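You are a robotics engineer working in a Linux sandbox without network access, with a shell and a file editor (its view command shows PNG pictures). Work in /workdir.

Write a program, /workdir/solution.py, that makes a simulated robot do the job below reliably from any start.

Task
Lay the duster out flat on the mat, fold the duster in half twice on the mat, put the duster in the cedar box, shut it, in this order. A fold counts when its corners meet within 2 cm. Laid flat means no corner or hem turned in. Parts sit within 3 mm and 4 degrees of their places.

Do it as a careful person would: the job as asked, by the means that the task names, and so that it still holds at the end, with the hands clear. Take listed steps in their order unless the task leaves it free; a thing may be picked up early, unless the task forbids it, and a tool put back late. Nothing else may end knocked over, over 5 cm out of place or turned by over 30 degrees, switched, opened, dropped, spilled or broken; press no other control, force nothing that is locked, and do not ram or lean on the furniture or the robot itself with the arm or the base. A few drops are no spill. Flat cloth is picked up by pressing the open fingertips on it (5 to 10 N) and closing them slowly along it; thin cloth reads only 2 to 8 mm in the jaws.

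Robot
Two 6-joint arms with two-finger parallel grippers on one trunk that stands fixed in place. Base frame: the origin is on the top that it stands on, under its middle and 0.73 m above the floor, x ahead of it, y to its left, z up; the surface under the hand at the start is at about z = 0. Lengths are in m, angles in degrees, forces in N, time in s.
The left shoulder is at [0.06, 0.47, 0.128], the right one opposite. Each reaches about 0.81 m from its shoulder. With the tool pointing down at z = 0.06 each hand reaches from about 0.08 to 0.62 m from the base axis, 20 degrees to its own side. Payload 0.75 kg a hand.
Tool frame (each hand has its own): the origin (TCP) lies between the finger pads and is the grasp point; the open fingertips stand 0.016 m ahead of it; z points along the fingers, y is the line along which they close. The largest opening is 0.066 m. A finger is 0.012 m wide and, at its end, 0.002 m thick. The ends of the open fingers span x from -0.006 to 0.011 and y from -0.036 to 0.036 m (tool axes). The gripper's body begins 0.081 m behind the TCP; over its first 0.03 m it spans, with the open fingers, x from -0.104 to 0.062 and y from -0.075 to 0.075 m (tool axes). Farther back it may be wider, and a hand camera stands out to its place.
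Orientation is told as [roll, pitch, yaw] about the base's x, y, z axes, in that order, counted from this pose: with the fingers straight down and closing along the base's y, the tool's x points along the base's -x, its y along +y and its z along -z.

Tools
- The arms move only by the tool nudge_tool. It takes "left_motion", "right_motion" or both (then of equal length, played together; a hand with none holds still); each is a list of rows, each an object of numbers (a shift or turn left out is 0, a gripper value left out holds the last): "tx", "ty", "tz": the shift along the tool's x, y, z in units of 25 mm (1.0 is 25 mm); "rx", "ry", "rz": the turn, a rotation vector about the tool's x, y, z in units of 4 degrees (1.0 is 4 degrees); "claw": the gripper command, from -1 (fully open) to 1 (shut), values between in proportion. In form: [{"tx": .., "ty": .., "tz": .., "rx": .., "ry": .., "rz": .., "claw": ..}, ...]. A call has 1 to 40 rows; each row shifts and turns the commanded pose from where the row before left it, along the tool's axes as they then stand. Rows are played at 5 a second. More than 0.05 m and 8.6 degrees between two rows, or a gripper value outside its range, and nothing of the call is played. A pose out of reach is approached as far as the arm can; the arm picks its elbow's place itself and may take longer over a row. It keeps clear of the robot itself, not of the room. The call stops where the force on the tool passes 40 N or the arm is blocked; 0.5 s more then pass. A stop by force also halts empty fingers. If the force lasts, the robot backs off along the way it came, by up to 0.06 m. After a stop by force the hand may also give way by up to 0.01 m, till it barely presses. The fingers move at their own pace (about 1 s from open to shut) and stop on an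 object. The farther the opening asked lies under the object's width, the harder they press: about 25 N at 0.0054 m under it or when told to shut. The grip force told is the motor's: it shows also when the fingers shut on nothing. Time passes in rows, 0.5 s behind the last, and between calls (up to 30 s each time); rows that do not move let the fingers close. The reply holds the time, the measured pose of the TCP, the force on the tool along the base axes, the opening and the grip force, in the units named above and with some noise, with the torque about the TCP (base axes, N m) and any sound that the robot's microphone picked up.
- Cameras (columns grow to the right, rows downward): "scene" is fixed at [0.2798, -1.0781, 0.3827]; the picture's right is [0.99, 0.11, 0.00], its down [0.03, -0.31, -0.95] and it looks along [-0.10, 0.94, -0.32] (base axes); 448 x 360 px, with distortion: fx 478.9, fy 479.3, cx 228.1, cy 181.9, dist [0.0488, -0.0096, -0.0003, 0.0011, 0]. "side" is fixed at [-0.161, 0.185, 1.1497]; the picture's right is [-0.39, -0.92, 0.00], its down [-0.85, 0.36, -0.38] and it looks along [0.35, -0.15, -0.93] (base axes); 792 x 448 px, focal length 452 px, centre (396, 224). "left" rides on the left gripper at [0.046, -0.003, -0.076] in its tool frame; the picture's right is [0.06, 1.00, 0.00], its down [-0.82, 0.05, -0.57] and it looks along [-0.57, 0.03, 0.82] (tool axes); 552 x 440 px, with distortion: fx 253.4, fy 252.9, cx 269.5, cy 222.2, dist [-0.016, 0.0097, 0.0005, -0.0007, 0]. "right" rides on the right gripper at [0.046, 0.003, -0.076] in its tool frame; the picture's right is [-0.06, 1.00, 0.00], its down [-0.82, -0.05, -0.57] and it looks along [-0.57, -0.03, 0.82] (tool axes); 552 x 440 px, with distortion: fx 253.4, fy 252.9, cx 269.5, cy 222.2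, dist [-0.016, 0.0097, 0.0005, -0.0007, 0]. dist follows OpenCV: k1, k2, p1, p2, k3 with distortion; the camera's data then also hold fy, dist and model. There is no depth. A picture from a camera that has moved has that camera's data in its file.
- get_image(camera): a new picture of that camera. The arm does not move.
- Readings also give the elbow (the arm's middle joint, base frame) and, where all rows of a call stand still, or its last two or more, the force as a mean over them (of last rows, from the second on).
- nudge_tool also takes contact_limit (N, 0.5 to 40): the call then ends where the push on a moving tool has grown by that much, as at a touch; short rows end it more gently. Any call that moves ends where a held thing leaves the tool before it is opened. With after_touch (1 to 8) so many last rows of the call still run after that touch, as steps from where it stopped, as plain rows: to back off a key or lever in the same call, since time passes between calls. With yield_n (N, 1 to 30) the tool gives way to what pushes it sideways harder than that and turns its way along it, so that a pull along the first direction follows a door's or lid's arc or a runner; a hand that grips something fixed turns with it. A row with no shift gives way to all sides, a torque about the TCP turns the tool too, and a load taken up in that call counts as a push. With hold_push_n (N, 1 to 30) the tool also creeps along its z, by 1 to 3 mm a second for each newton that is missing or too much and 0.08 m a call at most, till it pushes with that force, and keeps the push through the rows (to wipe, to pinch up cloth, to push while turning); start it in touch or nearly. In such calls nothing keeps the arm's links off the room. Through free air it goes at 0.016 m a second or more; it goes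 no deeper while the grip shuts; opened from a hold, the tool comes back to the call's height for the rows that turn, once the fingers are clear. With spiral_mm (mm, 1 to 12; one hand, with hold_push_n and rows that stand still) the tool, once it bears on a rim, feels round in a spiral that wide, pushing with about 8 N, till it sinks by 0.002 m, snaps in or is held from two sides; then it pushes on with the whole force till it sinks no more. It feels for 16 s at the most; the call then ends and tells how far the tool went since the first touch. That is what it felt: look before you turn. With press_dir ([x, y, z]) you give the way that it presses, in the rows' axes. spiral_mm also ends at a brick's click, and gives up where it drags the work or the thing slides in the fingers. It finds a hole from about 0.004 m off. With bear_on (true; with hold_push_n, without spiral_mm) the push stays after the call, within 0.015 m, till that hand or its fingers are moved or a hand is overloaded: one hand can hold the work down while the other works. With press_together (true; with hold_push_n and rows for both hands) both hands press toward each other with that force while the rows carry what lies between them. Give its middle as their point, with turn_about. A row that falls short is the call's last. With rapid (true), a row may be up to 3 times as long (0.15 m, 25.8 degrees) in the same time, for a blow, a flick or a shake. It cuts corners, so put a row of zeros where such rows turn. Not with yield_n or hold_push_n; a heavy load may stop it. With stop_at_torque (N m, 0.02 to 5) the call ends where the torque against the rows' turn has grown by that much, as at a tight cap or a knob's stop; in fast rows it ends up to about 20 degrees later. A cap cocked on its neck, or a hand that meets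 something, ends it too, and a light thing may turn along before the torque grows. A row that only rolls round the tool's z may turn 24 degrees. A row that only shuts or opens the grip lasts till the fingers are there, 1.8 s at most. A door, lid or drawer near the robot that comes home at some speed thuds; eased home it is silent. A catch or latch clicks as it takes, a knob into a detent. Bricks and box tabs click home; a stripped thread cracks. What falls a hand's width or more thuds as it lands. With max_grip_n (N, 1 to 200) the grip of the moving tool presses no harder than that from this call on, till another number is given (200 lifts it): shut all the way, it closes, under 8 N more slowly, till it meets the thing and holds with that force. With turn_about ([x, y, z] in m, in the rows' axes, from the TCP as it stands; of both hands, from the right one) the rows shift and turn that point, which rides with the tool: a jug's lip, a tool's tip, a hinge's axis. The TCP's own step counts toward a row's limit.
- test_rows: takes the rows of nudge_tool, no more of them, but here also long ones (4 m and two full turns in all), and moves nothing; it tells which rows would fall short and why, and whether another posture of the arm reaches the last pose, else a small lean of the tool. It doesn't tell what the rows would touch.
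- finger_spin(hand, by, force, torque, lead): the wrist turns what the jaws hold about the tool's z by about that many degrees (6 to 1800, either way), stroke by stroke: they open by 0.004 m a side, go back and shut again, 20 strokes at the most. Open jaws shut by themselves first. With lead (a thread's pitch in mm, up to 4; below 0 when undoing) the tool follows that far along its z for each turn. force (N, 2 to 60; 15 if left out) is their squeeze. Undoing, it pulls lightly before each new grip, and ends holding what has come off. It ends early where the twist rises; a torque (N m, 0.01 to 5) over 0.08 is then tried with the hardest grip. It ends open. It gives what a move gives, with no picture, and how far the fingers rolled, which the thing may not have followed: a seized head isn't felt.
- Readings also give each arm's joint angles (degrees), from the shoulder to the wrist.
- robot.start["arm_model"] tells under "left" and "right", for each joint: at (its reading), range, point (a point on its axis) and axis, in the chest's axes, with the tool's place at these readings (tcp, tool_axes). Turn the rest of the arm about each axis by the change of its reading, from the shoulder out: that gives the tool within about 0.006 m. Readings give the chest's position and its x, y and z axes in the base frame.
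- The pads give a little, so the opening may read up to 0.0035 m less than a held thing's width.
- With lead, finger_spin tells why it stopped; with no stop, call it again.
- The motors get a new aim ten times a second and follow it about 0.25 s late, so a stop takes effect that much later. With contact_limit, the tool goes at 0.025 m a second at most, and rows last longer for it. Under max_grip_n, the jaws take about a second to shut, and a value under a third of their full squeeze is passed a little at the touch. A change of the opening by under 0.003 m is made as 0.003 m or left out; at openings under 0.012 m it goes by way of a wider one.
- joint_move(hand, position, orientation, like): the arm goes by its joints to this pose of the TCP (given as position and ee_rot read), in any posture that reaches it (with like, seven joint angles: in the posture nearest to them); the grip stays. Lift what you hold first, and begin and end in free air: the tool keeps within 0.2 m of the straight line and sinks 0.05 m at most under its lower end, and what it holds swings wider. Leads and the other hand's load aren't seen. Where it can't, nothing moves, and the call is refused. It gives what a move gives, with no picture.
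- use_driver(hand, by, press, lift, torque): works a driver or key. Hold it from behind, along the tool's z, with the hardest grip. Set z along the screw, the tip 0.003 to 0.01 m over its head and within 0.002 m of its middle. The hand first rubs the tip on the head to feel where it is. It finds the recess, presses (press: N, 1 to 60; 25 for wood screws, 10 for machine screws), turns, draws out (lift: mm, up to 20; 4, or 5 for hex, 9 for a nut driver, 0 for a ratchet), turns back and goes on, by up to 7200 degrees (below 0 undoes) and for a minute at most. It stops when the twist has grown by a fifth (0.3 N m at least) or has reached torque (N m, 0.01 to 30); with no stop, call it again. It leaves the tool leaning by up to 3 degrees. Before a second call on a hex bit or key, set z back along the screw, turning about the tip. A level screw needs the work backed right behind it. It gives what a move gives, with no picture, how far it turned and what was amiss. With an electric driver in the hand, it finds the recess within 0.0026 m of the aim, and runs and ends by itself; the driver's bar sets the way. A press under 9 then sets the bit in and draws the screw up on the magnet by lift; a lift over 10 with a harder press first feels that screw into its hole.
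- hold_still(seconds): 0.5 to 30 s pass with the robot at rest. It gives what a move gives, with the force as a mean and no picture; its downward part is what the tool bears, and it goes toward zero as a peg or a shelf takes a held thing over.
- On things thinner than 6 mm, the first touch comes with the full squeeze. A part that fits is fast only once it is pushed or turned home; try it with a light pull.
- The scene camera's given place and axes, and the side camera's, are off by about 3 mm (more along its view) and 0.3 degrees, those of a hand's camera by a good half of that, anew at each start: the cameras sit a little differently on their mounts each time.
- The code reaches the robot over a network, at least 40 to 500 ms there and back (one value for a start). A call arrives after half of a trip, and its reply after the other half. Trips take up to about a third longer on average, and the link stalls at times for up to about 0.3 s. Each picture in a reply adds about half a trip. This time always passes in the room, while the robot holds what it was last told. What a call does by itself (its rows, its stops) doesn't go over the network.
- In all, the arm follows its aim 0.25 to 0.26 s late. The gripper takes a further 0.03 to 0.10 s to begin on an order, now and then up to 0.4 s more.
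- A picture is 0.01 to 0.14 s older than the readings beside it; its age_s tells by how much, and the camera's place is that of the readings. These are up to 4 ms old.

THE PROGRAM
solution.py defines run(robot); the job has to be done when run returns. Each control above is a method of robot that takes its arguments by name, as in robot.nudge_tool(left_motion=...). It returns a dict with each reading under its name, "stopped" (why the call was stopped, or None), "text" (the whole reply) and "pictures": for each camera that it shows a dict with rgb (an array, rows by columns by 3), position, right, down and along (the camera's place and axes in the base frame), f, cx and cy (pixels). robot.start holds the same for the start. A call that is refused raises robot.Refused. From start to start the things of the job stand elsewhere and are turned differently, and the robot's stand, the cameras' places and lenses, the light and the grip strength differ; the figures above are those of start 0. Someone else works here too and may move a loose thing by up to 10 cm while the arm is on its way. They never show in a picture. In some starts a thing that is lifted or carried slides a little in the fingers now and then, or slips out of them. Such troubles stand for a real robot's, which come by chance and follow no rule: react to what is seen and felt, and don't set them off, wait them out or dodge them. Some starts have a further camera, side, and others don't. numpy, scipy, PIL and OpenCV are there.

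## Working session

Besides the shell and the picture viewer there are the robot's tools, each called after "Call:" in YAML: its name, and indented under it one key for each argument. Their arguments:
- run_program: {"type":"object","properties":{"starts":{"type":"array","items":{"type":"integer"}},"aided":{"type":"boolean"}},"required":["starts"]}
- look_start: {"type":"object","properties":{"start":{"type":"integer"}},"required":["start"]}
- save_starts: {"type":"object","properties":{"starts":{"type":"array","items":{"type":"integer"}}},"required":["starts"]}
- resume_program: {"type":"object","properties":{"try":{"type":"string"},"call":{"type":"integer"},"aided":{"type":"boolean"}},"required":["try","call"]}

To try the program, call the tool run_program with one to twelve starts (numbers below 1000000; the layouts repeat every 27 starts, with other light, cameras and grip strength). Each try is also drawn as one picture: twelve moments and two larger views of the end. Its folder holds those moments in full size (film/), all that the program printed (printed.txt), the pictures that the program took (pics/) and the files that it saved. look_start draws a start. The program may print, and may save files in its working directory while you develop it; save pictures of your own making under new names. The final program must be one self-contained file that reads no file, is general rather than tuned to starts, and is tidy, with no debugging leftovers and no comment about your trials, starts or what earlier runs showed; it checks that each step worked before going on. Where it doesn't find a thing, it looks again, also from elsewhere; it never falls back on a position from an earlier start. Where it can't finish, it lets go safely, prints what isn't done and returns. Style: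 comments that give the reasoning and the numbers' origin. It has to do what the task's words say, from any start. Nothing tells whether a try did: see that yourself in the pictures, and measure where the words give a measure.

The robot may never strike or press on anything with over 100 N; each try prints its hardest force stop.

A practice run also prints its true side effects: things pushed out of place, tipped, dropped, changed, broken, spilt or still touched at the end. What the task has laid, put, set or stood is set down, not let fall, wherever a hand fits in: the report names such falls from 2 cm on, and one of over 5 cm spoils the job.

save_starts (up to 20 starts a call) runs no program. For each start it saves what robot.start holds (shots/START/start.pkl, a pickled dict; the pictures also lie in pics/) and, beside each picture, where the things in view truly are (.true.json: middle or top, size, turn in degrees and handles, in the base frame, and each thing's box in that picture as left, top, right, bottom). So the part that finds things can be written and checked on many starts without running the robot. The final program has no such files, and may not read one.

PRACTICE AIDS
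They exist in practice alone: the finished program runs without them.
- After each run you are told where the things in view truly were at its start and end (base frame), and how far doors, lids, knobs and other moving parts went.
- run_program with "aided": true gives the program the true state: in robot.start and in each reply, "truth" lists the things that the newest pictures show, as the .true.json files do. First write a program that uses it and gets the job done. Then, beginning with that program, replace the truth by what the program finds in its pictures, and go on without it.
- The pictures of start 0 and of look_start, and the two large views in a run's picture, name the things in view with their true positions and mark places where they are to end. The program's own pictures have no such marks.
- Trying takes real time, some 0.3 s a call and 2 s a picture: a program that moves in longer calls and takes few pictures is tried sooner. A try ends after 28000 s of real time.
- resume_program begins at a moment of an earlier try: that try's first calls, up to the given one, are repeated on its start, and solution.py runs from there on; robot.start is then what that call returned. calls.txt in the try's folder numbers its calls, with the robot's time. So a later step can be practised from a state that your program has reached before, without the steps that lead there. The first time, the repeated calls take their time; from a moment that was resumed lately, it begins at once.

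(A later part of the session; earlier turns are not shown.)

```bash
cd /workdir && wc -l src/* && cat build.py && cat src/10_base.py src/20_arm.py
```

```text
   95 src/10_base.py
  283 src/20_arm.py
   85 src/30_view.py
  172 src/40_mat.py
  160 src/50_cloth.py
  123 src/55_box.py
  176 src/58_scout.py
  263 src/60_hands.py
  107 src/70_flat.py
  168 src/75_fold.py
   60 src/80_lid.py
  258 src/90_job.py
 1950 total
import sys,glob
def lib(upto='99'): return '\n\n'.join(open(f).read() for f in sorted(glob.glob('/workdir/src/[0-9]*.py')) if f.split('/')[-1][:2]<=upto)
if __name__=='__main__':
    s=lib(sys.argv[1] if len(sys.argv)>1 else '99')
    for f in sys.argv[2:]: s+='\n\n'+open(f).read()
    open('/workdir/solution.py','w').write(s); compile(s,'solution.py','exec')
import itertools

import cv2
import numpy as np
from scipy import ndimage
from scipy.optimize import least_squares

# ---------------------------------------------------------------- geometry

UP = np.array([0.0, 0.0, 1.0])
FINGERS_DOWN = np.diag([-1.0, 1.0, -1.0])   # the tool's axes at roll = pitch = yaw = 0
TIP_AHEAD = 0.016                           # fingertips ahead of the TCP
FULL_OPENING = 0.066


class Trouble(Exception):
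    """A step cannot be carried out as planned."""


def vec(*parts):
    return np.hstack(parts).astype(float)


def norm(v):
    return float(np.linalg.norm(v))


def unit(v):
    return np.asarray(v, float) / max(norm(v), 1e-12)


def heading(degrees):
    return vec(np.cos(np.radians(degrees)), np.sin(np.radians(degrees)))


def bearing(v):
    return float(np.degrees(np.arctan2(v[1], v[0])))


def across(v):
    """The level vector a quarter turn to the left of v."""
    return vec(-v[1], v[0])


def wrap(angle, period=360.0):
    return (angle + period / 2) % period - period / 2


def rotation(rotvec):
    return cv2.Rodrigues(np.asarray(rotvec, float))[0]


def rotvec_of(R):
    axis = 0.5 * vec(R[2, 1] - R[1, 2], R[0, 2] - R[2, 0], R[1, 0] - R[0, 1])
    cosine = (np.trace(R) - 1) / 2
    if cosine < -0.99:
        return cv2.Rodrigues(np.ascontiguousarray(R))[0].ravel()
    return unit(axis) * np.arctan2(norm(axis), cosine)


def spin(axis, degrees):
    return rotation(np.eye(3)["xyz".index(axis)] * np.radians(degrees))


def pose_of(position, R):
    T = np.eye(4)
    T[:3, :3], T[:3, 3] = R, position
    return T


def inverse(T):
    return pose_of(-T[:3, :3].T @ T[:3, 3], T[:3, :3].T)


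def shifted(T, by):
    return pose_of(T[:3, 3] + by, T[:3, :3])


def between(A, B, share):
    turn = rotvec_of(A[:3, :3].T @ B[:3, :3])
    return pose_of(A[:3, 3] + share * (B[:3, 3] - A[:3, 3]), A[:3, :3] @ rotation(share * turn))


def attitude(yaw, lean=0.0):
    """Fingers down, closing across the yaw, leaning toward the yaw: both tips stay level."""
    return spin("z", yaw) @ spin("y", -lean) @ FINGERS_DOWN


def tip_pose(point, R):
    """The TCP's pose that puts the fingertips at this point."""
    return pose_of(point - TIP_AHEAD * R[:, 2], R)


def tip_of(T):
    return T[:3, 3] + TIP_AHEAD * T[:3, 2]
# ---------------------------------------------------------------- the arms

# Spread of an arm's errors: six joint offsets (rad), then the shift of its foot, the shift of
# its camera on the mount (m) and the camera's turn (rad).  The sizes are those of the data sheet:
# some millimetres and 2 to 6 degrees at the tool, mostly from the light wrist joints.
ERROR_SPREAD = vec(np.radians([0.5, 0.5, 0.5, 2.5, 2.5, 3.5]), [0.006] * 3, [0.002] * 3,
                   np.radians([0.2] * 3))

# A hand as three boxes in its tool's axes: the fingers' rail, the bracket with the camera, the wrist.
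# The robot's own check of its rows leaves the bracket out, so two hands are kept apart here.
HAND_PARTS = np.array([[(-0.05, -0.076, -0.105), (0.03, 0.076, -0.075)],
                       [(-0.124, -0.025, -0.145), (0.062, 0.025, -0.085)],
                       [(-0.05, -0.04, -0.2), (0.05, 0.04, -0.1)]])
HAND = np.vstack([list(itertools.product(*np.linspace(low, high, 5).T)) for low, high in HAND_PARTS])
HANDS_APART = 0.012


def placed(points, T):
    return points @ T[:3, :3].T + T[:3, 3]


def hands_gap(A, B):
    points = np.vstack([placed(HAND, inverse(A) @ B), placed(HAND, inverse(B) @ A)])[:, None]
    outside = np.maximum(np.maximum(HAND_PARTS[:, 0] - points, points - HAND_PARTS[:, 1]), 0)
    return np.linalg.norm(outside, axis=2).min()


class Arm:
    """One arm: its readings, its kinematics and its calibration.

    Poses are true ones, in the frame that the mat's grid fixes, unless they are called 'read'.
    """

    def __init__(self, name, start):
        model = start["arm_model"][name]
        chest = pose_of(start["chest position"], np.array(start["chest axes"]).T)
        self.name = name
        self.joints = [i for i, axis in enumerate(model["axis"]) if any(axis)]
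        self.axes = [unit(chest[:3, :3] @ model["axis"][i]) for i in self.joints]
        self.points = [(chest @ vec(model["point"][i], 1))[:3] for i in self.joints]
        self.rest_angles = np.radians(model["at"])[self.joints]
        self.limits = np.radians(model["range"])[self.joints]
        left, _, right = np.linalg.svd(np.array(model["tool_axes"]).T)
        self.rest_pose = chest @ pose_of(model["tcp"], left @ right)
        self.shoulder = self.points[1]
        self.errors = np.zeros(len(ERROR_SPREAD))
        self.update(start)
        self.forget_command()
        self.view = self.grey = None        # its camera's last picture, and the mat's colour in it

    def update(self, reply):
        roll, pitch, yaw = reply[self.name + "_ee_rot"]
        R = spin("z", yaw) @ spin("y", pitch) @ spin("x", roll) @ FINGERS_DOWN
        self.read_pose = pose_of(reply[self.name + "_position"], R)
        self.angles = np.radians(reply[self.name + "_joint angles"])[self.joints]
        self.width = reply[self.name + "_width"]
        self.force = vec(reply.get(self.name + "_mean force", reply[self.name + "_ft_force"]))

    def forget_command(self):
        """After a stop or a regulated push the robot goes on from where the tool is."""
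        self.command, self.command_angles = self.read_pose, self.angles

    def chain(self, angles):
        """The tool's pose at these joint angles, and the Jacobian there."""
        T, axes, points = np.eye(4), [], []
        for axis, point, change in zip(self.axes, self.points, angles - self.rest_angles):
            axes.append(T[:3, :3] @ axis)
            points.append(T[:3, :3] @ point + T[:3, 3])
            R = rotation(axis * change)
            T = T @ pose_of(point - R @ point, R)
        T = T @ self.rest_pose
        return T, np.hstack([np.cross(axes, T[:3, 3] - points), axes]).T

    def pose_at(self, angles, errors=None):
        errors = self.errors if errors is None else errors
        return shifted(self.chain(angles + errors[:6])[0], errors[6:9])

    def correction(self, angles, errors=None):
        """What turns a read pose at these joint readings into the true one."""
        return self.pose_at(angles, errors) @ inverse(self.chain(angles)[0])

    def camera_pose(self, angles, told, errors=None):
        errors = self.errors if errors is None else errors
        return self.correction(angles, errors) @ told @ pose_of(errors[9:12], rotation(errors[12:]))

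    @property
    def pose(self):
        return self.correction(self.angles) @ self.read_pose

    @property
    def aim(self):
        return self.correction(self.command_angles) @ self.command

    @property
    def tip(self):
        return tip_of(self.pose)

    def solve(self, pose, near=None, margin=2.0):
        """Joint readings that truly give this pose, or None if it is out of reach."""
        goal = shifted(pose, -self.errors[6:9])
        if near is None:
            near = self.posture_toward(pose)
        angles = near + self.errors[:6]
        for _ in range(40):
            T, J = self.chain(angles)
            miss = vec(goal[:3, 3] - T[:3, 3], rotvec_of(goal[:3, :3] @ T[:3, :3].T))
            if norm(miss) < 2e-5:
                angles = angles - self.errors[:6]
                room = np.minimum(angles - self.limits[:, 0], self.limits[:, 1] - angles)
                # A nearly straight elbow can neither feel nor hold a height.
                bent = angles[2] > np.radians(15 + margin)
                return angles if bent and room.min() > np.radians(margin) else None
            step = np.linalg.solve(J.T @ J + 1e-6 * np.eye(6), J.T @ miss)
            angles = angles + step * min(1.0, 0.4 / np.abs(step).max())
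        return None

    def posture_toward(self, pose):
        """An elbow-up posture that faces this pose, as a first guess for solve."""
        facing = bearing(pose[:3, 3] - self.shoulder)
        roll = wrap(bearing(pose[:3, 1]) - 90 - facing)
        sense = np.sign(self.axes[0][2])
        return np.radians([sense * facing, 15, 90, 0, 75, -sense * roll])

    def reaches(self, pose, margin=6.0):
        return self.solve(pose, margin=margin) is not None

    def toward(self, point, R):
        """The fingertips at this point, leaning outward from R as far as the reach calls for."""
        axis = -vec(across(unit((point - self.shoulder)[:2])), 0)
        for lean in range(0, 58, 3):
            pose = tip_pose(point, rotation(axis * np.radians(lean)) @ R)
            if self.reaches(pose):
                return pose
        raise Trouble(f"the {self.name} arm does not reach {np.round(point, 3)}")

    def rows(self, track):
        """Rows for a list of (pose, opening), and the command that they leave."""
        rows, command, angles = [], self.command, self.command_angles
        for pose, opening in track:
            solved = None if pose is None else self.solve(pose, angles, margin=-10.0)
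            angles = angles if solved is None else solved
            goal = command if pose is None else inverse(self.correction(angles)) @ pose
            step = inverse(command) @ goal
            amounts = vec(step[:3, 3] / 0.025, np.degrees(rotvec_of(step[:3, :3])) / 4)
            rows.append(dict(zip(("tx", "ty", "tz", "rx", "ry", "rz"), amounts.round(5).tolist())))
            if opening is not None:
                rows[-1]["claw"] = float(np.clip(1 - 2 * opening / FULL_OPENING, -1, 1))
            command = goal
        return rows, command, angles


class Rig:
    """Both arms and the cameras."""

    ROWS_PER_SECOND = 5
    MOST_ROWS = 40

    def __init__(self, robot):
        self.robot = robot
        self.left, self.right = Arm("left", robot.start), Arm("right", robot.start)
        self.arms = (self.left, self.right)
        for arm in self.arms:
            self.look(arm)

    def other(self, arm):
        return self.left if arm is self.right else self.right

    def play(self, tracks, **options):
        """Plays {arm: [(pose or None, opening or None), ...]}; tells why it stopped, or None."""
        count = max(len(track) for track in tracks.values())
        tracks = {arm: track + [(None, None)] * (count - len(track)) for arm, track in tracks.items()}
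        for first in range(0, count, self.MOST_ROWS):
            plans = {arm: arm.rows(track[first:first + self.MOST_ROWS]) for arm, track in tracks.items()}
            motions = {arm.name + "_motion": plan[0] for arm, plan in plans.items()}
            try:
                reply = self.robot.nudge_tool(**motions, **options)
            except self.robot.Refused as refusal:
                raise Trouble(f"a move was refused: {refusal}")
            for arm in self.arms:
                arm.update(reply)
            stopped = reply["stopped"] or ("out of reach" if "out of reach" in reply["text"] else None)
            for arm, (_, command, angles) in plans.items():
                arm.command, arm.command_angles = command, angles
                if stopped or "hold_push_n" in options:
                    arm.forget_command()
            if stopped:
                return stopped
        return None

    def move(self, ways, speed=0.18, opening=None, **options):
        """Moves {arm: pose or list of poses} in step along straight lines, easing in and out."""
        ways = {arm: [arm.aim] + (way if isinstance(way, list) else [way]) for arm, way in ways.items()}
        # 38 degrees a second stays under the 8.6 degrees that a plain row may turn.
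        times, turn_rate = [0.0], np.radians(76 if options.get("rapid") else 38)
        for leg in range(len(next(iter(ways.values()))) - 1):
            steps = [inverse(way[leg]) @ way[leg + 1] for way in ways.values()]
            needs = [max(norm(step[:3, 3]) / speed, norm(rotvec_of(step[:3, :3])) / turn_rate) for step in steps]
            times.append(times[-1] + max(1e-4, *needs))
        count = int(np.ceil(times[-1] * self.ROWS_PER_SECOND + 1.5))
        pace = np.minimum(1, np.minimum(np.arange(count) + 1, count - np.arange(count)) / 2)
        moments = np.cumsum(pace) / pace.sum() * times[-1]
        places = np.interp(moments, times, np.arange(len(times)))
        legs = np.minimum(places.astype(int), len(times) - 2)
        tracks = {arm: [(between(way[leg], way[leg + 1], place - leg), opening)
                        for leg, place in zip(legs, places)] for arm, way in ways.items()}
        return self.play(tracks, **options)

    @staticmethod
    def ways(stages):
        """Each arm's poses in a list of {arm: pose}; an arm that a stage leaves out waits."""
        ways = {arm: [arm.aim] for stage in stages for arm in stage}
        for stage in stages:
            for arm, way in ways.items():
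                way.append(stage.get(arm, way[-1]))
        return {arm: way[1:] for arm, way in ways.items()}

    def follow(self, stages, **options):
        return self.move(self.ways(stages), **options)

    def route(self, goals):
        """Stages to {arm: pose} along straight lines in the joints, which never wind a wrist up."""
        ends = {arm: arm.solve(pose) for arm, pose in goals.items()}
        if any(end is None for end in ends.values()):
            raise Trouble("a pose is out of reach")
        return [{arm: arm.pose_at(arm.command_angles + (end - arm.command_angles) * share)
                 for arm, end in ends.items()} for share in (0.25, 0.5, 0.75)] + [goals]

    def travel(self, goals, opening=FULL_OPENING):
        """Takes empty hands through free air."""
        stopped = self.follow(self.route(goals), speed=0.24, opening=opening)
        if stopped:
            raise Trouble(f"a hand was stopped on its way: {stopped}")

    def allows(self, stages):
        """Whether the arms get through a list of {arm: pose} without meeting the robot itself."""
        if not all(arm.reaches(pose, margin=1.0) for stage in stages for arm, pose in stage.items()):
            return False
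        pair = {arm: arm.aim for arm in self.arms}
        for stage in stages:
            before, pair = pair, {**pair, **stage}
            for share in (0.5, 1.0):
                if hands_gap(*(between(before[arm], pair[arm], share) for arm in self.arms)) < HANDS_APART:
                    return False
        motions = {arm.name + "_motion": arm.rows([(pose, None) for pose in way])[0]
                   for arm, way in self.ways(stages).items()}
        try:
            return "short" not in self.robot.test_rows(**motions)["text"]
        except self.robot.Refused:
            return False

    def settle(self, goals, within=0.0015, tries=3):
        """Friction leaves the soft joints short of their aim: aims past it by what is missing."""
        for _ in range(tries):
            misses = {arm: (goal[:3, 3] - arm.pose[:3, 3], goal[:3, :3] @ arm.pose[:3, :3].T)
                      for arm, goal in goals.items()}
            if max(norm(shift) for shift, _ in misses.values()) > 0.025:
                raise Trouble("a hand is held back from its place")
            tracks = {arm: [(pose_of(arm.aim[:3, 3] + shift, turn @ arm.aim[:3, :3]), None), (None, None)]
                      for arm, (shift, turn) in misses.items()
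                      if max(norm(shift), 0.2 * norm(rotvec_of(turn))) > within}
            if not tracks:
                return
            self.play(tracks)

    def sink_toward(self, arm, goal, heights):
        """Comes down over a pose in steps, and puts right on each what the last one missed.

        A joint that turns back loses some millimetres to friction, so the hand never stops sinking.
        """
        for height in heights:
            miss = goal[:3, 3] + UP * height - arm.pose[:3, 3]
            turn = goal[:3, :3] @ arm.pose[:3, :3].T
            aim = pose_of(arm.aim[:3, 3] + vec(miss[:2], min(miss[2], -0.001)), turn @ arm.aim[:3, :3])
            if self.play({arm: [(between(arm.aim, aim, 0.6), None), (aim, None)] + [(None, None)] * 3}):
                return

    def jaws(self, arms, opening, rows=2, **options):
        return self.play({arm: [(None, opening)] * rows for arm in arms}, **options)

    def look(self, arm):
        picture = self.robot.get_image(camera=arm.name)["pictures"][arm.name]
        arm.view = View(picture, arm)
        return arm.view
```

```bash
cd /workdir && cat src/60_hands.py
```

```text
# ---------------------------------------------------------------- handling cloth

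class Grip:
    """Where and how a hand pinches; 'slide' is the way it moves to keep one finger on its spot."""

    def __init__(self, spot, R, slide=(0.0, 0.0), floor=0.0):
        self.spot, self.R, self.slide, self.floor = vec(spot), R, vec(slide), floor

    def pose(self, height):
        return tip_pose(vec(self.spot, self.floor + height), self.R)

    def shut(self, bite):
        """The same grip once the fingers have closed."""
        return Grip(self.spot + self.slide * (bite - 0.008) / 2, self.R, self.slide, self.floor)

    def touch_height(self):
        """A leaning finger lands on a corner 8 mm from its middle; the cloth is 1 mm thick."""
        return self.floor + 0.001 + 0.008 * np.sqrt(1 - self.R[2, 2] ** 2)


def grips_at(arm, spot, closing, slide=(0.0, 0.0), floor=0.0, leans=None):
    """The ways to pinch here along this direction, with the easiest first."""
    facing = bearing(spot - arm.shoulder[:2])
    yaws = sorted((bearing(closing) + 90, bearing(closing) - 90), key=lambda yaw: abs(wrap(yaw - facing)))
    for yaw in yaws:
        for lean in leans or (0, 10, -10, 20, -20, 30, -30, 38):
            grip = Grip(spot, attitude(yaw, lean), slide, floor)
            if all(arm.reaches(grip.pose(z)) for z in (0.0, 0.03)):
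                yield grip
                break


def hold(arms, rows):
    return {arm: [(None, None)] * rows for arm in arms}


def approach(rig, poses):
    """The stages that bring hands down to {arm: pose} from 7 cm above; an idle hand makes room."""
    above = {arm: arm.toward(tip_of(poses[arm]) + 0.07 * UP, poses[arm][:3, :3]) if arm in poses
             else resting_pose(arm) for arm in rig.arms}
    return rig.route(above) + [poses]


def hover(grips):
    return {arm: grip.pose(0.03) for arm, grip in grips.items()}


def come_to(rig, poses, opening):
    stopped = rig.follow(approach(rig, poses), speed=0.24, opening=opening)
    if stopped:
        raise Trouble(f"a hand was stopped on its way: {stopped}")
    rig.settle(poses, within=0.002, tries=1)


def touch_down(rig, grips, push):
    """Sets the hovering fingertips on their spots with this force.

    The joints' friction shows in the force, so it is counted from what it reads on the way down.
    """
    def sink(shifts, shares):
        rig.play({arm: [(shifted(arm.aim, shift * share), None) for share in shares] + [(None, None)] * 3
                  for arm, shift in shifts.items()})

    sink({arm: UP * (grip.floor + 0.014 - arm.tip[2]) for arm, grip in grips.items()}, (0.4, 0.8, 1.0))
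    idle = {arm: arm.force[2] for arm in grips}
    sink({arm: vec(0.8 * (grip.spot - arm.tip[:2]), grip.touch_height() - 0.001 - arm.tip[2])
          for arm, grip in grips.items()}, (0.6, 1.0))
    for _ in range(6):
        missing = {arm: push - arm.force[2] + idle[arm] for arm in grips}
        if max(missing.values()) < 1.5:
            break
        # The arm gives about 1 mm for 3 N.
        sink({arm: -UP * min(lack / 3000, 0.002) for arm, lack in missing.items() if lack >= 1.5}, (1.0,))


def pinch(rig, grips, bite, push):
    """Presses the open fingertips on the cloth and closes them slowly; True if all hands hold."""
    come_to(rig, hover(grips), bite)
    touch_down(rig, grips, push)
    aims = {arm: arm.aim for arm in grips}
    # The pleat giving way between the fingers can end a call early, so it may take several.
    for _ in range(5):
        now = min(bite, max(arm.width for arm in grips))
        openings = vec(np.linspace(now, 0, 2 + int(now / 0.005))[1:], 0, 0)
        closed = (bite - np.maximum(openings - 0.003, 0.003)) / 2
        if not rig.play({arm: [(shifted(aims[arm], vec(grip.slide, 0) * way), opening)
                               for way, opening in zip(closed, openings)] for arm, grip in grips.items()}):
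            break
    return holding(grips)


def beak(direction, tilt, side):
    """Fingers that point this way, tilted from the vertical, with one of them under the other."""
    return rotation(-vec(across(direction), 0) * np.radians(tilt)) @ attitude(bearing(direction) + side)


def skimming(place, R, opening, height):
    """A beak's pose with its lower fingertip at this height over a place."""
    return tip_pose(vec(place, height) + R[:, 1] * np.sign(R[2, 1]) * opening / 2, R)


def scoop(rig, arm, places, R, opening, height):
    """Runs a hovering beak's lower finger along these places, under the cloth, and shuts it at the last."""
    poses = [skimming(place, R, opening, height) for place in places]
    rig.move({arm: shifted(arm.aim, poses[0][:3, 3] - arm.pose[:3, 3])}, speed=0.04)
    # The aim stays ahead of the hand by what friction holds it back.  It sinks no further, though:
    # a fingertip that bears on the mat digs in and jumps.
    lead = arm.aim[:3, 3] - poses[0][:3, 3]
    if rig.move({arm: [shifted(pose, lead) for pose in poses[1:]]}, speed=0.035):
        return False
    miss = (poses[-1][:3, 3] - arm.pose[:3, 3])[:2]
    if 0.004 < norm(miss) < 0.02:
        lead = lead + vec(0.8 * miss, 0)
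        rig.move({arm: shifted(poses[-1], lead)}, speed=0.035)
    for _ in range(3):
        openings = vec(np.linspace(min(arm.width, opening), 0, 8)[1:], 0, 0)
        heights = np.interp(openings, (0, opening), (0.012, height))
        if not rig.play({arm: [(shifted(skimming(places[-1], R, now, z), lead), now)
                               for now, z in zip(openings, heights)]}):
            break
    return holding([arm])


def draw_out(rig, arms):
    """Opens the jaws a little and draws the fingers out of the cloth along their own length."""
    rig.play({arm: [(None, max(arm.width, 0.02))] * 4 for arm in arms})
    rig.move({arm: shifted(arm.aim, -0.05 * arm.aim[:3, 2]) for arm in arms}, speed=0.06)


def holding(arms):
    """Empty jaws read 0 and a pleat of one layer about 2 mm."""
    return all(0.0008 < arm.width < 0.02 for arm in arms)


def at_height(arm, height):
    return arm.toward(vec(tip_of(arm.aim)[:2], height), arm.aim[:3, :3])


def rise(rig, arms, height=0.11):
    low = [arm for arm in arms if arm.tip[2] < height - 0.01]
    if low:
        rig.move({arm: at_height(arm, height) for arm in low}, speed=0.15)


def let_go(rig, arms, lowest=lambda place: 0.015, opening=0.04):
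    """Sets down what the hands may hold, opens them and lifts them clear."""
    high = [arm for arm in arms if holding([arm]) and arm.tip[2] > lowest(arm.tip[:2]) + 0.015]
    if high:
        rig.move({arm: at_height(arm, lowest(arm.tip[:2])) for arm in high})
    shut = [arm for arm in arms if arm.width < opening - 0.005]
    if shut:
        rig.jaws(shut, opening, rows=4)
    rise(rig, arms)


def smooth_and_let_go(rig, grips, bite):
    """Opens the fingers while they press lightly, which irons the pleat out again."""
    rig.move({arm: shifted(arm.aim, UP * (Grip((0, 0), arm.pose[:3, :3]).touch_height() + 0.001 - arm.tip[2]))
              for arm in grips}, speed=0.04)
    openings = vec(0, 0, np.linspace(0.006, bite, 6), bite)
    rig.play({arm: [(shifted(arm.aim, vec(-grip.slide, abs(arm.aim[2, 1])) * opening / 2), opening)
                    for opening in openings]
              for arm, grip in grips.items()}, hold_push_n=3.5)
    rise(rig, grips)


def carried(grips, middle, height, turn=0.0, ahead=None):
    """The hands' poses with their pinches moved as one to this middle, and turned about it.

    The hands keep their lean, unless 'ahead' tells how far the fingers are to point forward.  Side
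    by side, they then need 0.18 m between their pinches, and splay by what is missing of that.
    """
    before, poses = np.mean([grip.spot for grip in grips.values()], axis=0), {}
    for arm, grip in grips.items():
        out, R = spin("z", turn)[:2, :2] @ (grip.spot - before), spin("z", turn) @ grip.R
        if ahead is not None:
            yaw, splay = bearing(out * (out @ R[:2, 1])) - 90, max(0.0, 0.09 - norm(out)) / 0.07
            R = rotation(vec(across(unit(out)), 0) * splay) @ attitude(yaw, ahead * heading(yaw)[0])
        poses[arm] = arm.toward(vec(middle + out, height), R)
    return poses


class Lay:
    """A plan: pinch, lift until the cloth hangs free, then lower it along a line so that it trails."""

    def __init__(self, grips, bite, hang, start, end, turn, ahead=None):
        self.grips, self.bite, self.start, self.end = grips, bite, start, end
        grips = {arm: grip.shut(bite) for arm, grip in grips.items()}
        self.shut = {arm: grip.pose(0.005) for arm, grip in grips.items()}
        if len(grips) == 2 and hands_gap(*self.shut.values()) < HANDS_APART:
            raise Trouble("the hands would meet")
        self.turned = {arm: Grip(grip.spot, grip.R, spin("z", turn)[:2, :2] @ grip.slide)
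                       for arm, grip in grips.items()}
        here = np.mean([grip.spot for grip in grips.values()], axis=0)
        top = hang + 0.025
        clear = min(top, 0.16)
        self.up = [carried(grips, here, 0.06), carried(grips, here, clear)]
        self.up += [carried(grips, here + (start - here) * share, clear + (top - clear) * min(1, 2 * share),
                            turn * share, None if ahead is None or share < 0.5 else 0)
                    for share in (0.2, 0.4, 0.6, 0.8, 1.0)]
        # The way is longer than the drop.  What is to spare drags the hem just after it has
        # touched, so that it points backward before the rest comes down on it.
        spare = max(0.0, norm(end - start) - top)
        heights = vec(top - 0.03, top - 0.06, np.linspace(top - 0.06, 0.035, 4)[1:], 0.012)
        ways = top - heights + spare * vec(0.2, 0.7, 0.8, 0.9, 1.0, 1.0)
        self.down = [carried(grips, start + (end - start) * share, height, turn, ahead and ahead * share ** 2)
                     for share, height in zip(ways / ways[-1], heights)]

    def stages(self, rig):
        return approach(rig, hover(self.grips)) + [self.shut] + self.up + self.down

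    def take(self, rig, push=6.0):
        return pinch(rig, self.grips, self.bite, push)

    def carry(self, rig, speed=0.12):
        """True if the cloth stayed in all hands until it lay."""
        if rig.follow(self.up, speed=min(speed, 0.16)) or not holding(self.grips):
            return False
        rig.play(hold(self.grips, 3))       # the swing dies down
        if speed < 0.24:
            return not rig.follow(self.down, speed=speed) and holding(self.grips)
        return not (rig.follow(self.down[:-1], speed=speed, rapid=True) or rig.follow(self.down[-1:], speed=0.1))


class Wipe:
    """A plan: drag shut fingertips over the cloth; strokes are {arm: (grip, shift)}."""

    def __init__(self, strokes):
        self.grips = {arm: grip for arm, (grip, _) in strokes.items()}
        self.shifts = {arm: vec(shift, 0) for arm, (_, shift) in strokes.items()}

    def stages(self, rig):
        return approach(rig, hover(self.grips)) + [
            {arm: shifted(grip.pose(0.005), share * self.shifts[arm]) for arm, grip in self.grips.items()}
            for share in (0, 1)]

    def carry(self, rig):
        come_to(rig, hover(self.grips), 0.0)
        touch_down(rig, self.grips, 3.5)
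        shares = vec(0, np.linspace(0, 1, int(max(map(norm, self.shifts.values())) / 0.006) + 2))
        rig.play({arm: [(shifted(arm.aim, shift * share), None) for share in shares]
                  for arm, shift in self.shifts.items()}, hold_push_n=3.5)
        rise(rig, self.grips)


def clears(stages, wooden):
    """Whether the hands keep over the height of the box wherever it may stand."""
    hand = np.vstack([HAND, [(0, y, TIP_AHEAD) for y in (-0.02, 0.02)]])
    points = np.vstack([placed(hand, pose) for stage in stages for pose in stage.values()])
    return not np.any(wooden(points[:, :2]) & (points[:, 2] < BOX_RIM + 0.006))


def first_feasible(rig, makers, wooden=None):
    """The first plan that the arms can carry out; each maker builds one or raises Trouble."""
    for make in makers:
        try:
            plan = make()
            stages = plan.stages(rig)
        except Trouble:
            continue
        if (wooden is None or clears(stages, wooden)) and rig.allows(stages):
            return plan
    return None
```

```bash
cd /workdir && cat src/70_flat.py src/90_job.py
```

```text
# ---------------------------------------------------------------- plans for laying the duster out

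# Where two pinches lie close together, the hands get past each other by leaning in opposite ways.
LEAN_PAIRS = ((None, None), ((25,), (-25,)), ((25,), (25,)), ((-25,), (25,)), ((35,), (35,)), ((35,), (-25,)))


def corner_spot(outline, index, inset, aside=0.0):
    """A spot this far inside a corner of the rim, and the direction that leads in."""
    corner = outline.rim[index]
    near = outline.chart.places[outline.mask]
    inward = unit(near[np.linalg.norm(near - corner, axis=1) < 0.07].mean(0) - corner)
    return corner + inset * inward + aside * across(inward), inward


def one_handed(arm, spot, inward, place, floor=0.0):
    """Plans that hang the cloth from one pinch and draw it across the mat from left to right."""
    start, end = place + vec(0.06, 0.2), place + vec(0.05, -0.08 if side_of(arm) > 0 else -0.21)
    for turn in (wrap(90 - bearing(inward)), 0.0):
        for grip in grips_at(arm, spot, across(inward), floor=floor):
            yield lambda: Lay({arm: grip}, 0.05, 0.35, start, end, turn)


def lays_by_a_corner(rig, outline, place):
    """One hand hangs the cloth by a corner: the corner across from it then trails."""
    angles = outline.angles(0.07)
    corners = sorted(outline.corners(), key=lambda i: angles[i] + 300 * norm(outline.rim[i] - place))
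    for spot, inward in [corner_spot(outline, i, 0.042) for i in corners] + [(outline.middle, vec(0, -1))]:
        for arm in sorted(rig.arms, key=lambda arm: norm(spot - arm.shoulder[:2])):
            yield from one_handed(arm, spot, inward, place)


def lays_from_anywhere(rig, outline, place, chance):
    """Where the corners give no hold, any spot well inside the rim will stir the heap."""
    spots = outline.chart.places[outline.depth > min(0.03, 0.8 * outline.depth.max())]
    for spot in chance.choice(spots, 6):
        for arm in sorted(rig.arms, key=lambda arm: norm(spot - arm.shoulder[:2])):
            yield from one_handed(arm, spot, heading(chance.uniform(0, 180)), place)


def two_handed(rig, ends, place, hang, bite, trailing=None):
    """Plans for two pinches given as (spot, closing, slide); the cloth is laid toward 'trailing' of them."""
    options = []
    for left, right in (ends, ends[::-1]):
        turn = wrap(90 - bearing(left[0] - right[0]))
        outward = trailing is None or heading(bearing(trailing) + turn)[0] < 0
        if abs(turn) < 115:
            options.append((abs(turn) + 60 * outward, left, right, turn, outward))
    for _, left, right, turn, outward in sorted(options, key=lambda option: option[0]):
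        # Toward the robot the lay ends close to the mast, so the hands lean away from it.
        for short, leans in itertools.product((0.0, 0.015, 0.03), LEAN_PAIRS):
            start, end = (place + vec(x, 0) for x in ((-0.08 + short, 0.2 - short) if outward
                                                      else (0.24, 0.005 - SIDE / 2 + short)))
            ahead = None if trailing is None else 0 if outward else -18
            for grips in itertools.product(*(grips_at(arm, *spot, leans=lean)
                                             for arm, spot, lean in zip(rig.arms, (left, right), leans))):
                yield lambda: Lay(dict(zip(rig.arms, grips)), bite, hang, start, end, turn, ahead)


def lays_by_a_hem(rig, outline, place, first, last, flip=False):
    """Both hands take a hem by its ends and close along it."""
    run = outline.stretch_of_rim(first, last)
    along = unit(run[-1] - run[0])
    bite, ends = 0.044, []
    for points, way in ((run, along), (run[::-1], -along)):
        # Both fingertips have to land on the cloth, also where the corner is pointed.
        for steps, inset in itertools.product(range(14, 32), (0.012, 0.016)):
            skew = wrap(bearing(points[steps + 11] - points[steps - 11]) - bearing(way))
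            closing = heading(bearing(way) + np.clip(skew, -10, 10))
            spot = points[steps] + inset * across(along)
            if outline.inside([spot + closing * bite / 2, spot - closing * bite / 2]).min() > 0.0055:
                break
        ends.append((spot, closing, way))
    return two_handed(rig, ends, place, 0.245, bite, across(-along if flip else along))


def lays_by_both_ends(rig, outline, place):
    """Both hands take the points farthest apart, which leaves the two other corners hanging.

    One pinch sits beside the line between them, so that those corners do not cover each other.
    """
    gaps = np.linalg.norm(outline.rim[:, None] - outline.rim, axis=2)
    tips = sorted(np.unravel_index(gaps.argmax(), gaps.shape), key=lambda i: outline.angles(0.05)[i])
    along = unit(outline.rim[tips[1]] - outline.rim[tips[0]])
    narrow = corner_spot(outline, tips[0], 0.04)[0]
    for aside in (0.028, -0.028, 0.018, -0.018, 0.0):
        broad = corner_spot(outline, tips[1], 0.035 + abs(aside), aside)[0]
        if outline.inside([broad + across(along) * side for side in (0.022, -0.022)]).min() > 0.004:
            break
    ends = [(spot, across(along), (0, 0)) for spot in (narrow, broad)]
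    return two_handed(rig, ends, place, 0.225, 0.05)


def wipes(rig, strokes):
    """Plans for two strokes given as (spot, shift); the left hand takes the one farther left."""
    strokes = sorted(strokes, key=lambda stroke: -stroke[0][1])
    for closing in (vec(0, 1), vec(1, 1), vec(1, -1), vec(1, 0)):
        for grips in itertools.product(*(grips_at(arm, spot, closing) for arm, (spot, _) in zip(rig.arms, strokes))):
            yield lambda: Wipe({arm: (grip, shift) for arm, grip, (_, shift) in zip(rig.arms, grips, strokes)})


def slides(rig, quad, shift):
    """Both hands draw the flat cloth along by the side that leads."""
    lead = np.argmax((quad.corners + np.roll(quad.corners, -1, 0)) @ shift)
    first, last = quad.corners[lead], quad.corners[(lead + 1) % 4]
    along = unit(last - first)
    shift = shift + 0.007 * unit(shift)     # the soft joints give that much before the cloth moves
    return wipes(rig, [(spot + 0.035 * across(along), shift) for spot in (first + 0.04 * along, last - 0.04 * along)])
# ---------------------------------------------------------------- the job

MOST_LAYS = 40          # in all; a duster that behaves needs four or five
MOST_ROUNDS = 5         # of laying out, folding and stowing


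class Job:
    STEPS = ("lay the duster out flat", "fold it once", "fold it again", "put it in the box", "shut the box")

    def __init__(self, robot):
        self.rig = Rig(robot)
        self.scout = Scout(self.rig)
        self.chance = np.random.default_rng(0)
        self.done = 0                       # how many of the steps hold
        self.lays = 0
        self.last_seen = self.box = self.hem_laid = None

    @property
    def place(self):
        """The flat duster's middle: as near as the mast allows, and wholly on the mat."""
        return self.scout.on_mat(0.06, -0.015)

    def lowest(self, place):
        return LID_ON_BOX + 0.016 if self.scout.wooden(place) else 0.015

    def let_go(self):
        let_go(self.rig, self.rig.arms, self.lowest)

    def look(self, radius=0.19, height=0.003):
        outline = self.scout.duster(self.last_seen, radius, height)
        self.last_seen = outline.middle
        return outline

    def find_box(self):
        self.box = self.scout.find("box", box_in, [] if self.box is None else [self.box[0]])

    def within_box(self, places):
        """How far these places lie inside the box's walls."""
        middle, yaw = self.box
        return BOX_INNER / 2 - np.abs((places - middle) @ spin("z", yaw)[:2, :2]).max(-1)

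    def shift_onto_mat(self, quad):
        """The shift that puts all corners 6 mm inside the mat's edge; zero if they are on it."""
        corners, room = self.scout.from_mat(quad.corners), MAT_SIZE / 2
        if np.abs(corners).max() < room - 0.002:
            return vec(0, 0)
        shift = np.minimum(room - 0.008 - corners.max(0), 0) + np.maximum(0.008 - room - corners.min(0), 0)
        return self.scout.calibration.mat[:2, :2] @ shift

    # ------------------------------------------------------------ laying out

    def fetches(self, outline):
        """Plans that bring the cloth back to the mat from the box or from its board."""
        self.find_box()
        places, depth = outline.chart.places[outline.mask], outline.depth[outline.mask]
        # The open fingers need 35 mm to the walls, on either side of them.
        free = np.abs(self.within_box(places) + 0.004) > 0.04
        spot = places[np.argmax(np.minimum(depth, 0.03) + 0.03 * free)]
        floor = BOX_FLOOR if self.scout.wooden(spot) else 0.0
        for turn in (0, 90):
            yield from one_handed(self.rig.left, spot, heading(self.box[1] + turn), self.place, floor)

    def ways_to_spread(self, outline, history):
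        """The next moves, best first, as (kind, plans).

        Hung by a corner, the heap shows the corner across from it.  Hung by those two, it shows a
        whole hem.  Hung by a hem, it opens; each further hem takes out what the last one left.
        """
        rig, lays = self.rig, [None] + [kind for kind in history if kind not in ("missed", "slide")]
        last, place = lays[-1], self.place + vec(0, self.chance.uniform(-0.005, 0.005))
        stuck = lays[-3:] == ["hem"] * 3 and outline.openness < 0.8
        if (last in ("ends", "hem") or outline.openness > 0.7) and not stuck:
            hems = []
            for doubt, first, end in outline.hems():
                way = bearing(outline.rim[end] - outline.rim[first])
                if last == "ends":
                    # That lay leaves a triangle: its far side is a bend, its left side a single hem.
                    doubt += 9 * (abs(wrap(way - 90)) < 20) - 3 * (abs(wrap(way + 135)) < 30)
                elif last == "hem":
                    # The hem that was just laid keeps what its pinches have caught.
                    doubt += 1.5 * (abs(wrap(way - self.hem_laid)) < 45)
                hems.append((doubt, first, end))
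            for rank, (doubt, first, end) in enumerate(sorted(hems)):
                if doubt < 4.5:
                    # With the best hem out of reach, the cloth goes where both hands reach all of it.
                    yield "hem", lays_by_a_hem(rig, outline, place + min(rank, 1) * vec(0.05, 0.065), first, end)
        if last == "corner" or (last != "ends" and outline.openness > 0.45):
            yield "ends", lays_by_both_ends(rig, outline, place)
        yield "corner", lays_by_a_corner(rig, outline, place)

    def next_move(self, quad, history):
        outline = quad.outline
        self.scout.rest()
        if self.scout.wooden(outline.chart.places[outline.mask]).mean() < 0.5:
            moves = self.ways_to_spread(outline, history)
            if quad.is_flat() and history[-3:] != ["slide"] * 3:
                moves = itertools.chain([("slide", slides(self.rig, quad, self.shift_onto_mat(quad)))], moves)
            if history[-2:] == ["missed"] * 2:
                moves = [("corner", lays_from_anywhere(self.rig, outline, self.place, self.chance))]
            for kind, makers in moves:
                plan = first_feasible(self.rig, makers, self.scout.wooden)
                if plan:
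                    return kind, plan
        plan = first_feasible(self.rig, self.fetches(outline))
        if plan is None:
            raise Trouble("no hand can take hold of the duster where it lies")
        return "fetch", plan

    def make_move(self, kind, plan):
        """Tells what became of the move: its kind, 'missed' or 'lost'."""
        if kind == "slide":
            plan.carry(self.rig)
            return kind
        if not plan.take(self.rig):
            return "missed"
        self.last_seen = self.place
        # A hem is laid briskly, so that the far corners keep trailing.
        if not plan.carry(self.rig, 0.4 if kind == "hem" else 0.22):
            return "lost"
        if kind == "hem":
            self.hem_laid = 90 * np.sign(plan.end[0] - plan.start[0])
            smooth_and_let_go(self.rig, plan.turned, plan.bite)
        return kind

    def lay_out(self):
        history = []
        while True:
            quad = Quad(self.look())
            if quad.is_flat() and not self.shift_onto_mat(quad).any():
                quad = self.scout.inspect(quad)
                if quad.is_flat() and not self.shift_onto_mat(quad).any():
                    return quad
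            if self.lays == MOST_LAYS:
                raise Trouble("the duster will not lie flat")
            self.lays += 1
            move = self.next_move(quad, history)
            try:
                history.append(self.make_move(*move))
            except Trouble:
                history.append("missed")
            self.let_go()

    # ------------------------------------------------------------ folding and stowing

    def attempt(self, plan):
        """True if the hands got hold of the cloth and kept it to the end."""
        try:
            return plan.take(self.rig) and plan.carry(self.rig)
        except Trouble:
            return False

    def fold(self, quad, folds, before, after):
        """Folds a cloth that measures 'before' into one that measures 'after'."""
        for _ in range(3):
            self.scout.rest()
            plan = first_feasible(self.rig, folds(self.rig, quad, self.place), self.scout.wooden)
            if plan is None:
                raise Trouble("the hands cannot fold the duster where it lies")
            if self.attempt(plan):
                self.last_seen = self.place + vec(-0.03 * (after == PACKET), 0.035)
            self.let_go()
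            quad = Quad(self.look(0.17, 0.005))
            if quad.is_folded(*after) and norm(self.shift_onto_mat(quad)) < 0.02:
                return quad
            if not quad.is_folded(*before):
                break
        raise Trouble("the fold's corners do not meet")

    def stow(self, packet):
        for _ in range(3):
            self.find_box()
            plan = first_feasible(self.rig, (lambda: Stow(self.rig.left, packet, self.box, side) for side in (90, -90)))
            if plan is None:
                raise Trouble("the hand cannot take the folded duster where it lies")
            if self.attempt(plan):
                return self.check_stowed()
            self.let_go()
            packet = Quad(self.look(0.12, 0.005))
            if not packet.is_folded(*PACKET) or self.scout.wooden(packet.middle):
                break
        raise Trouble("the folded duster was not carried to the box")

    def check_stowed(self):
        self.find_box()
        self.last_seen = self.box[0]
        outline = Outline(self.box[0], BOX_FLOOR + 0.006, self.scout.wooden)
        outline.add(self.rig.left.view)
        if outline.mask is None or self.within_box(outline.close().rim).min() < -0.004:
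            raise Trouble("the duster is not wholly in the box")
        if not Quad(outline).is_folded(*PACKET):
            raise Trouble("the duster came unfolded in the box")

    def fold_into_box(self):
        """A step that fails has spoiled the ones before it, so they are done again."""
        for rounds_left in reversed(range(MOST_ROUNDS)):
            try:
                self.done = 0
                quad = self.lay_out()
                self.done = 1
                quad = self.fold(quad, first_folds, SQUARE, STRIP)
                self.done = 2
                quad = self.fold(quad, second_folds, STRIP, PACKET)
                self.done = 3
                self.stow(quad)
                self.done = 4
                return
            except Trouble as trouble:
                if not rounds_left or self.lays == MOST_LAYS:
                    raise
                print(f"Starting over: {trouble}.")
                self.let_go()

    # ------------------------------------------------------------ shutting

    def lid_seen(self, view):
        """The lid's middle, its yaw, and the height of its upper face: on the board or on the box."""
        for height in (LID_ON_BOARD, LID_ON_BOX):
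            found = lid_in(view, height)
            if found and abs(found[2]) < 0.02:
                return found[0], found[1], height + found[2]
        return None

    def shut(self):
        guesses = []
        for _ in range(6):
            middle, yaw, height = self.scout.find("lid", self.lid_seen, guesses)
            on_box = height > (LID_ON_BOARD + LID_ON_BOX) / 2
            # A lid whose plug has not entered stands 3 mm or more too high.
            if on_box and height < LID_ON_BOX + 0.002 and norm(middle - self.box[0]) < 0.006:
                self.done = 5
                return
            level = max(height, LID_ON_BOX) if on_box else LID_ON_BOARD
            plan = first_feasible(self.rig, (lambda: Shut(self.rig.left, (middle, yaw), level, self.box, hand_yaw)
                                             for hand_yaw in (-45, -70, -20, 0, -90)))
            if plan is None:
                raise Trouble("the hand cannot take the lid where it lies")
            plan.carry(self.rig)
            guesses = [self.box[0], middle]
        raise Trouble("the lid does not go home")

    def withdraw(self):
        self.let_go()
        self.scout.rest()


def run(robot):
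    job = Job(robot)
    try:
        job.scout.calibrate()
        job.fold_into_box()
        job.shut()
        print("Done: the duster is folded twice and lies in the shut box.")
    except Trouble as trouble:
        print(f"Gave up: {trouble}.  Not done: {'; '.join(Job.STEPS[job.done:])}.")
    try:
        job.withdraw()
    except Trouble as trouble:
        print(f"The hands could not be drawn back: {trouble}.")
```

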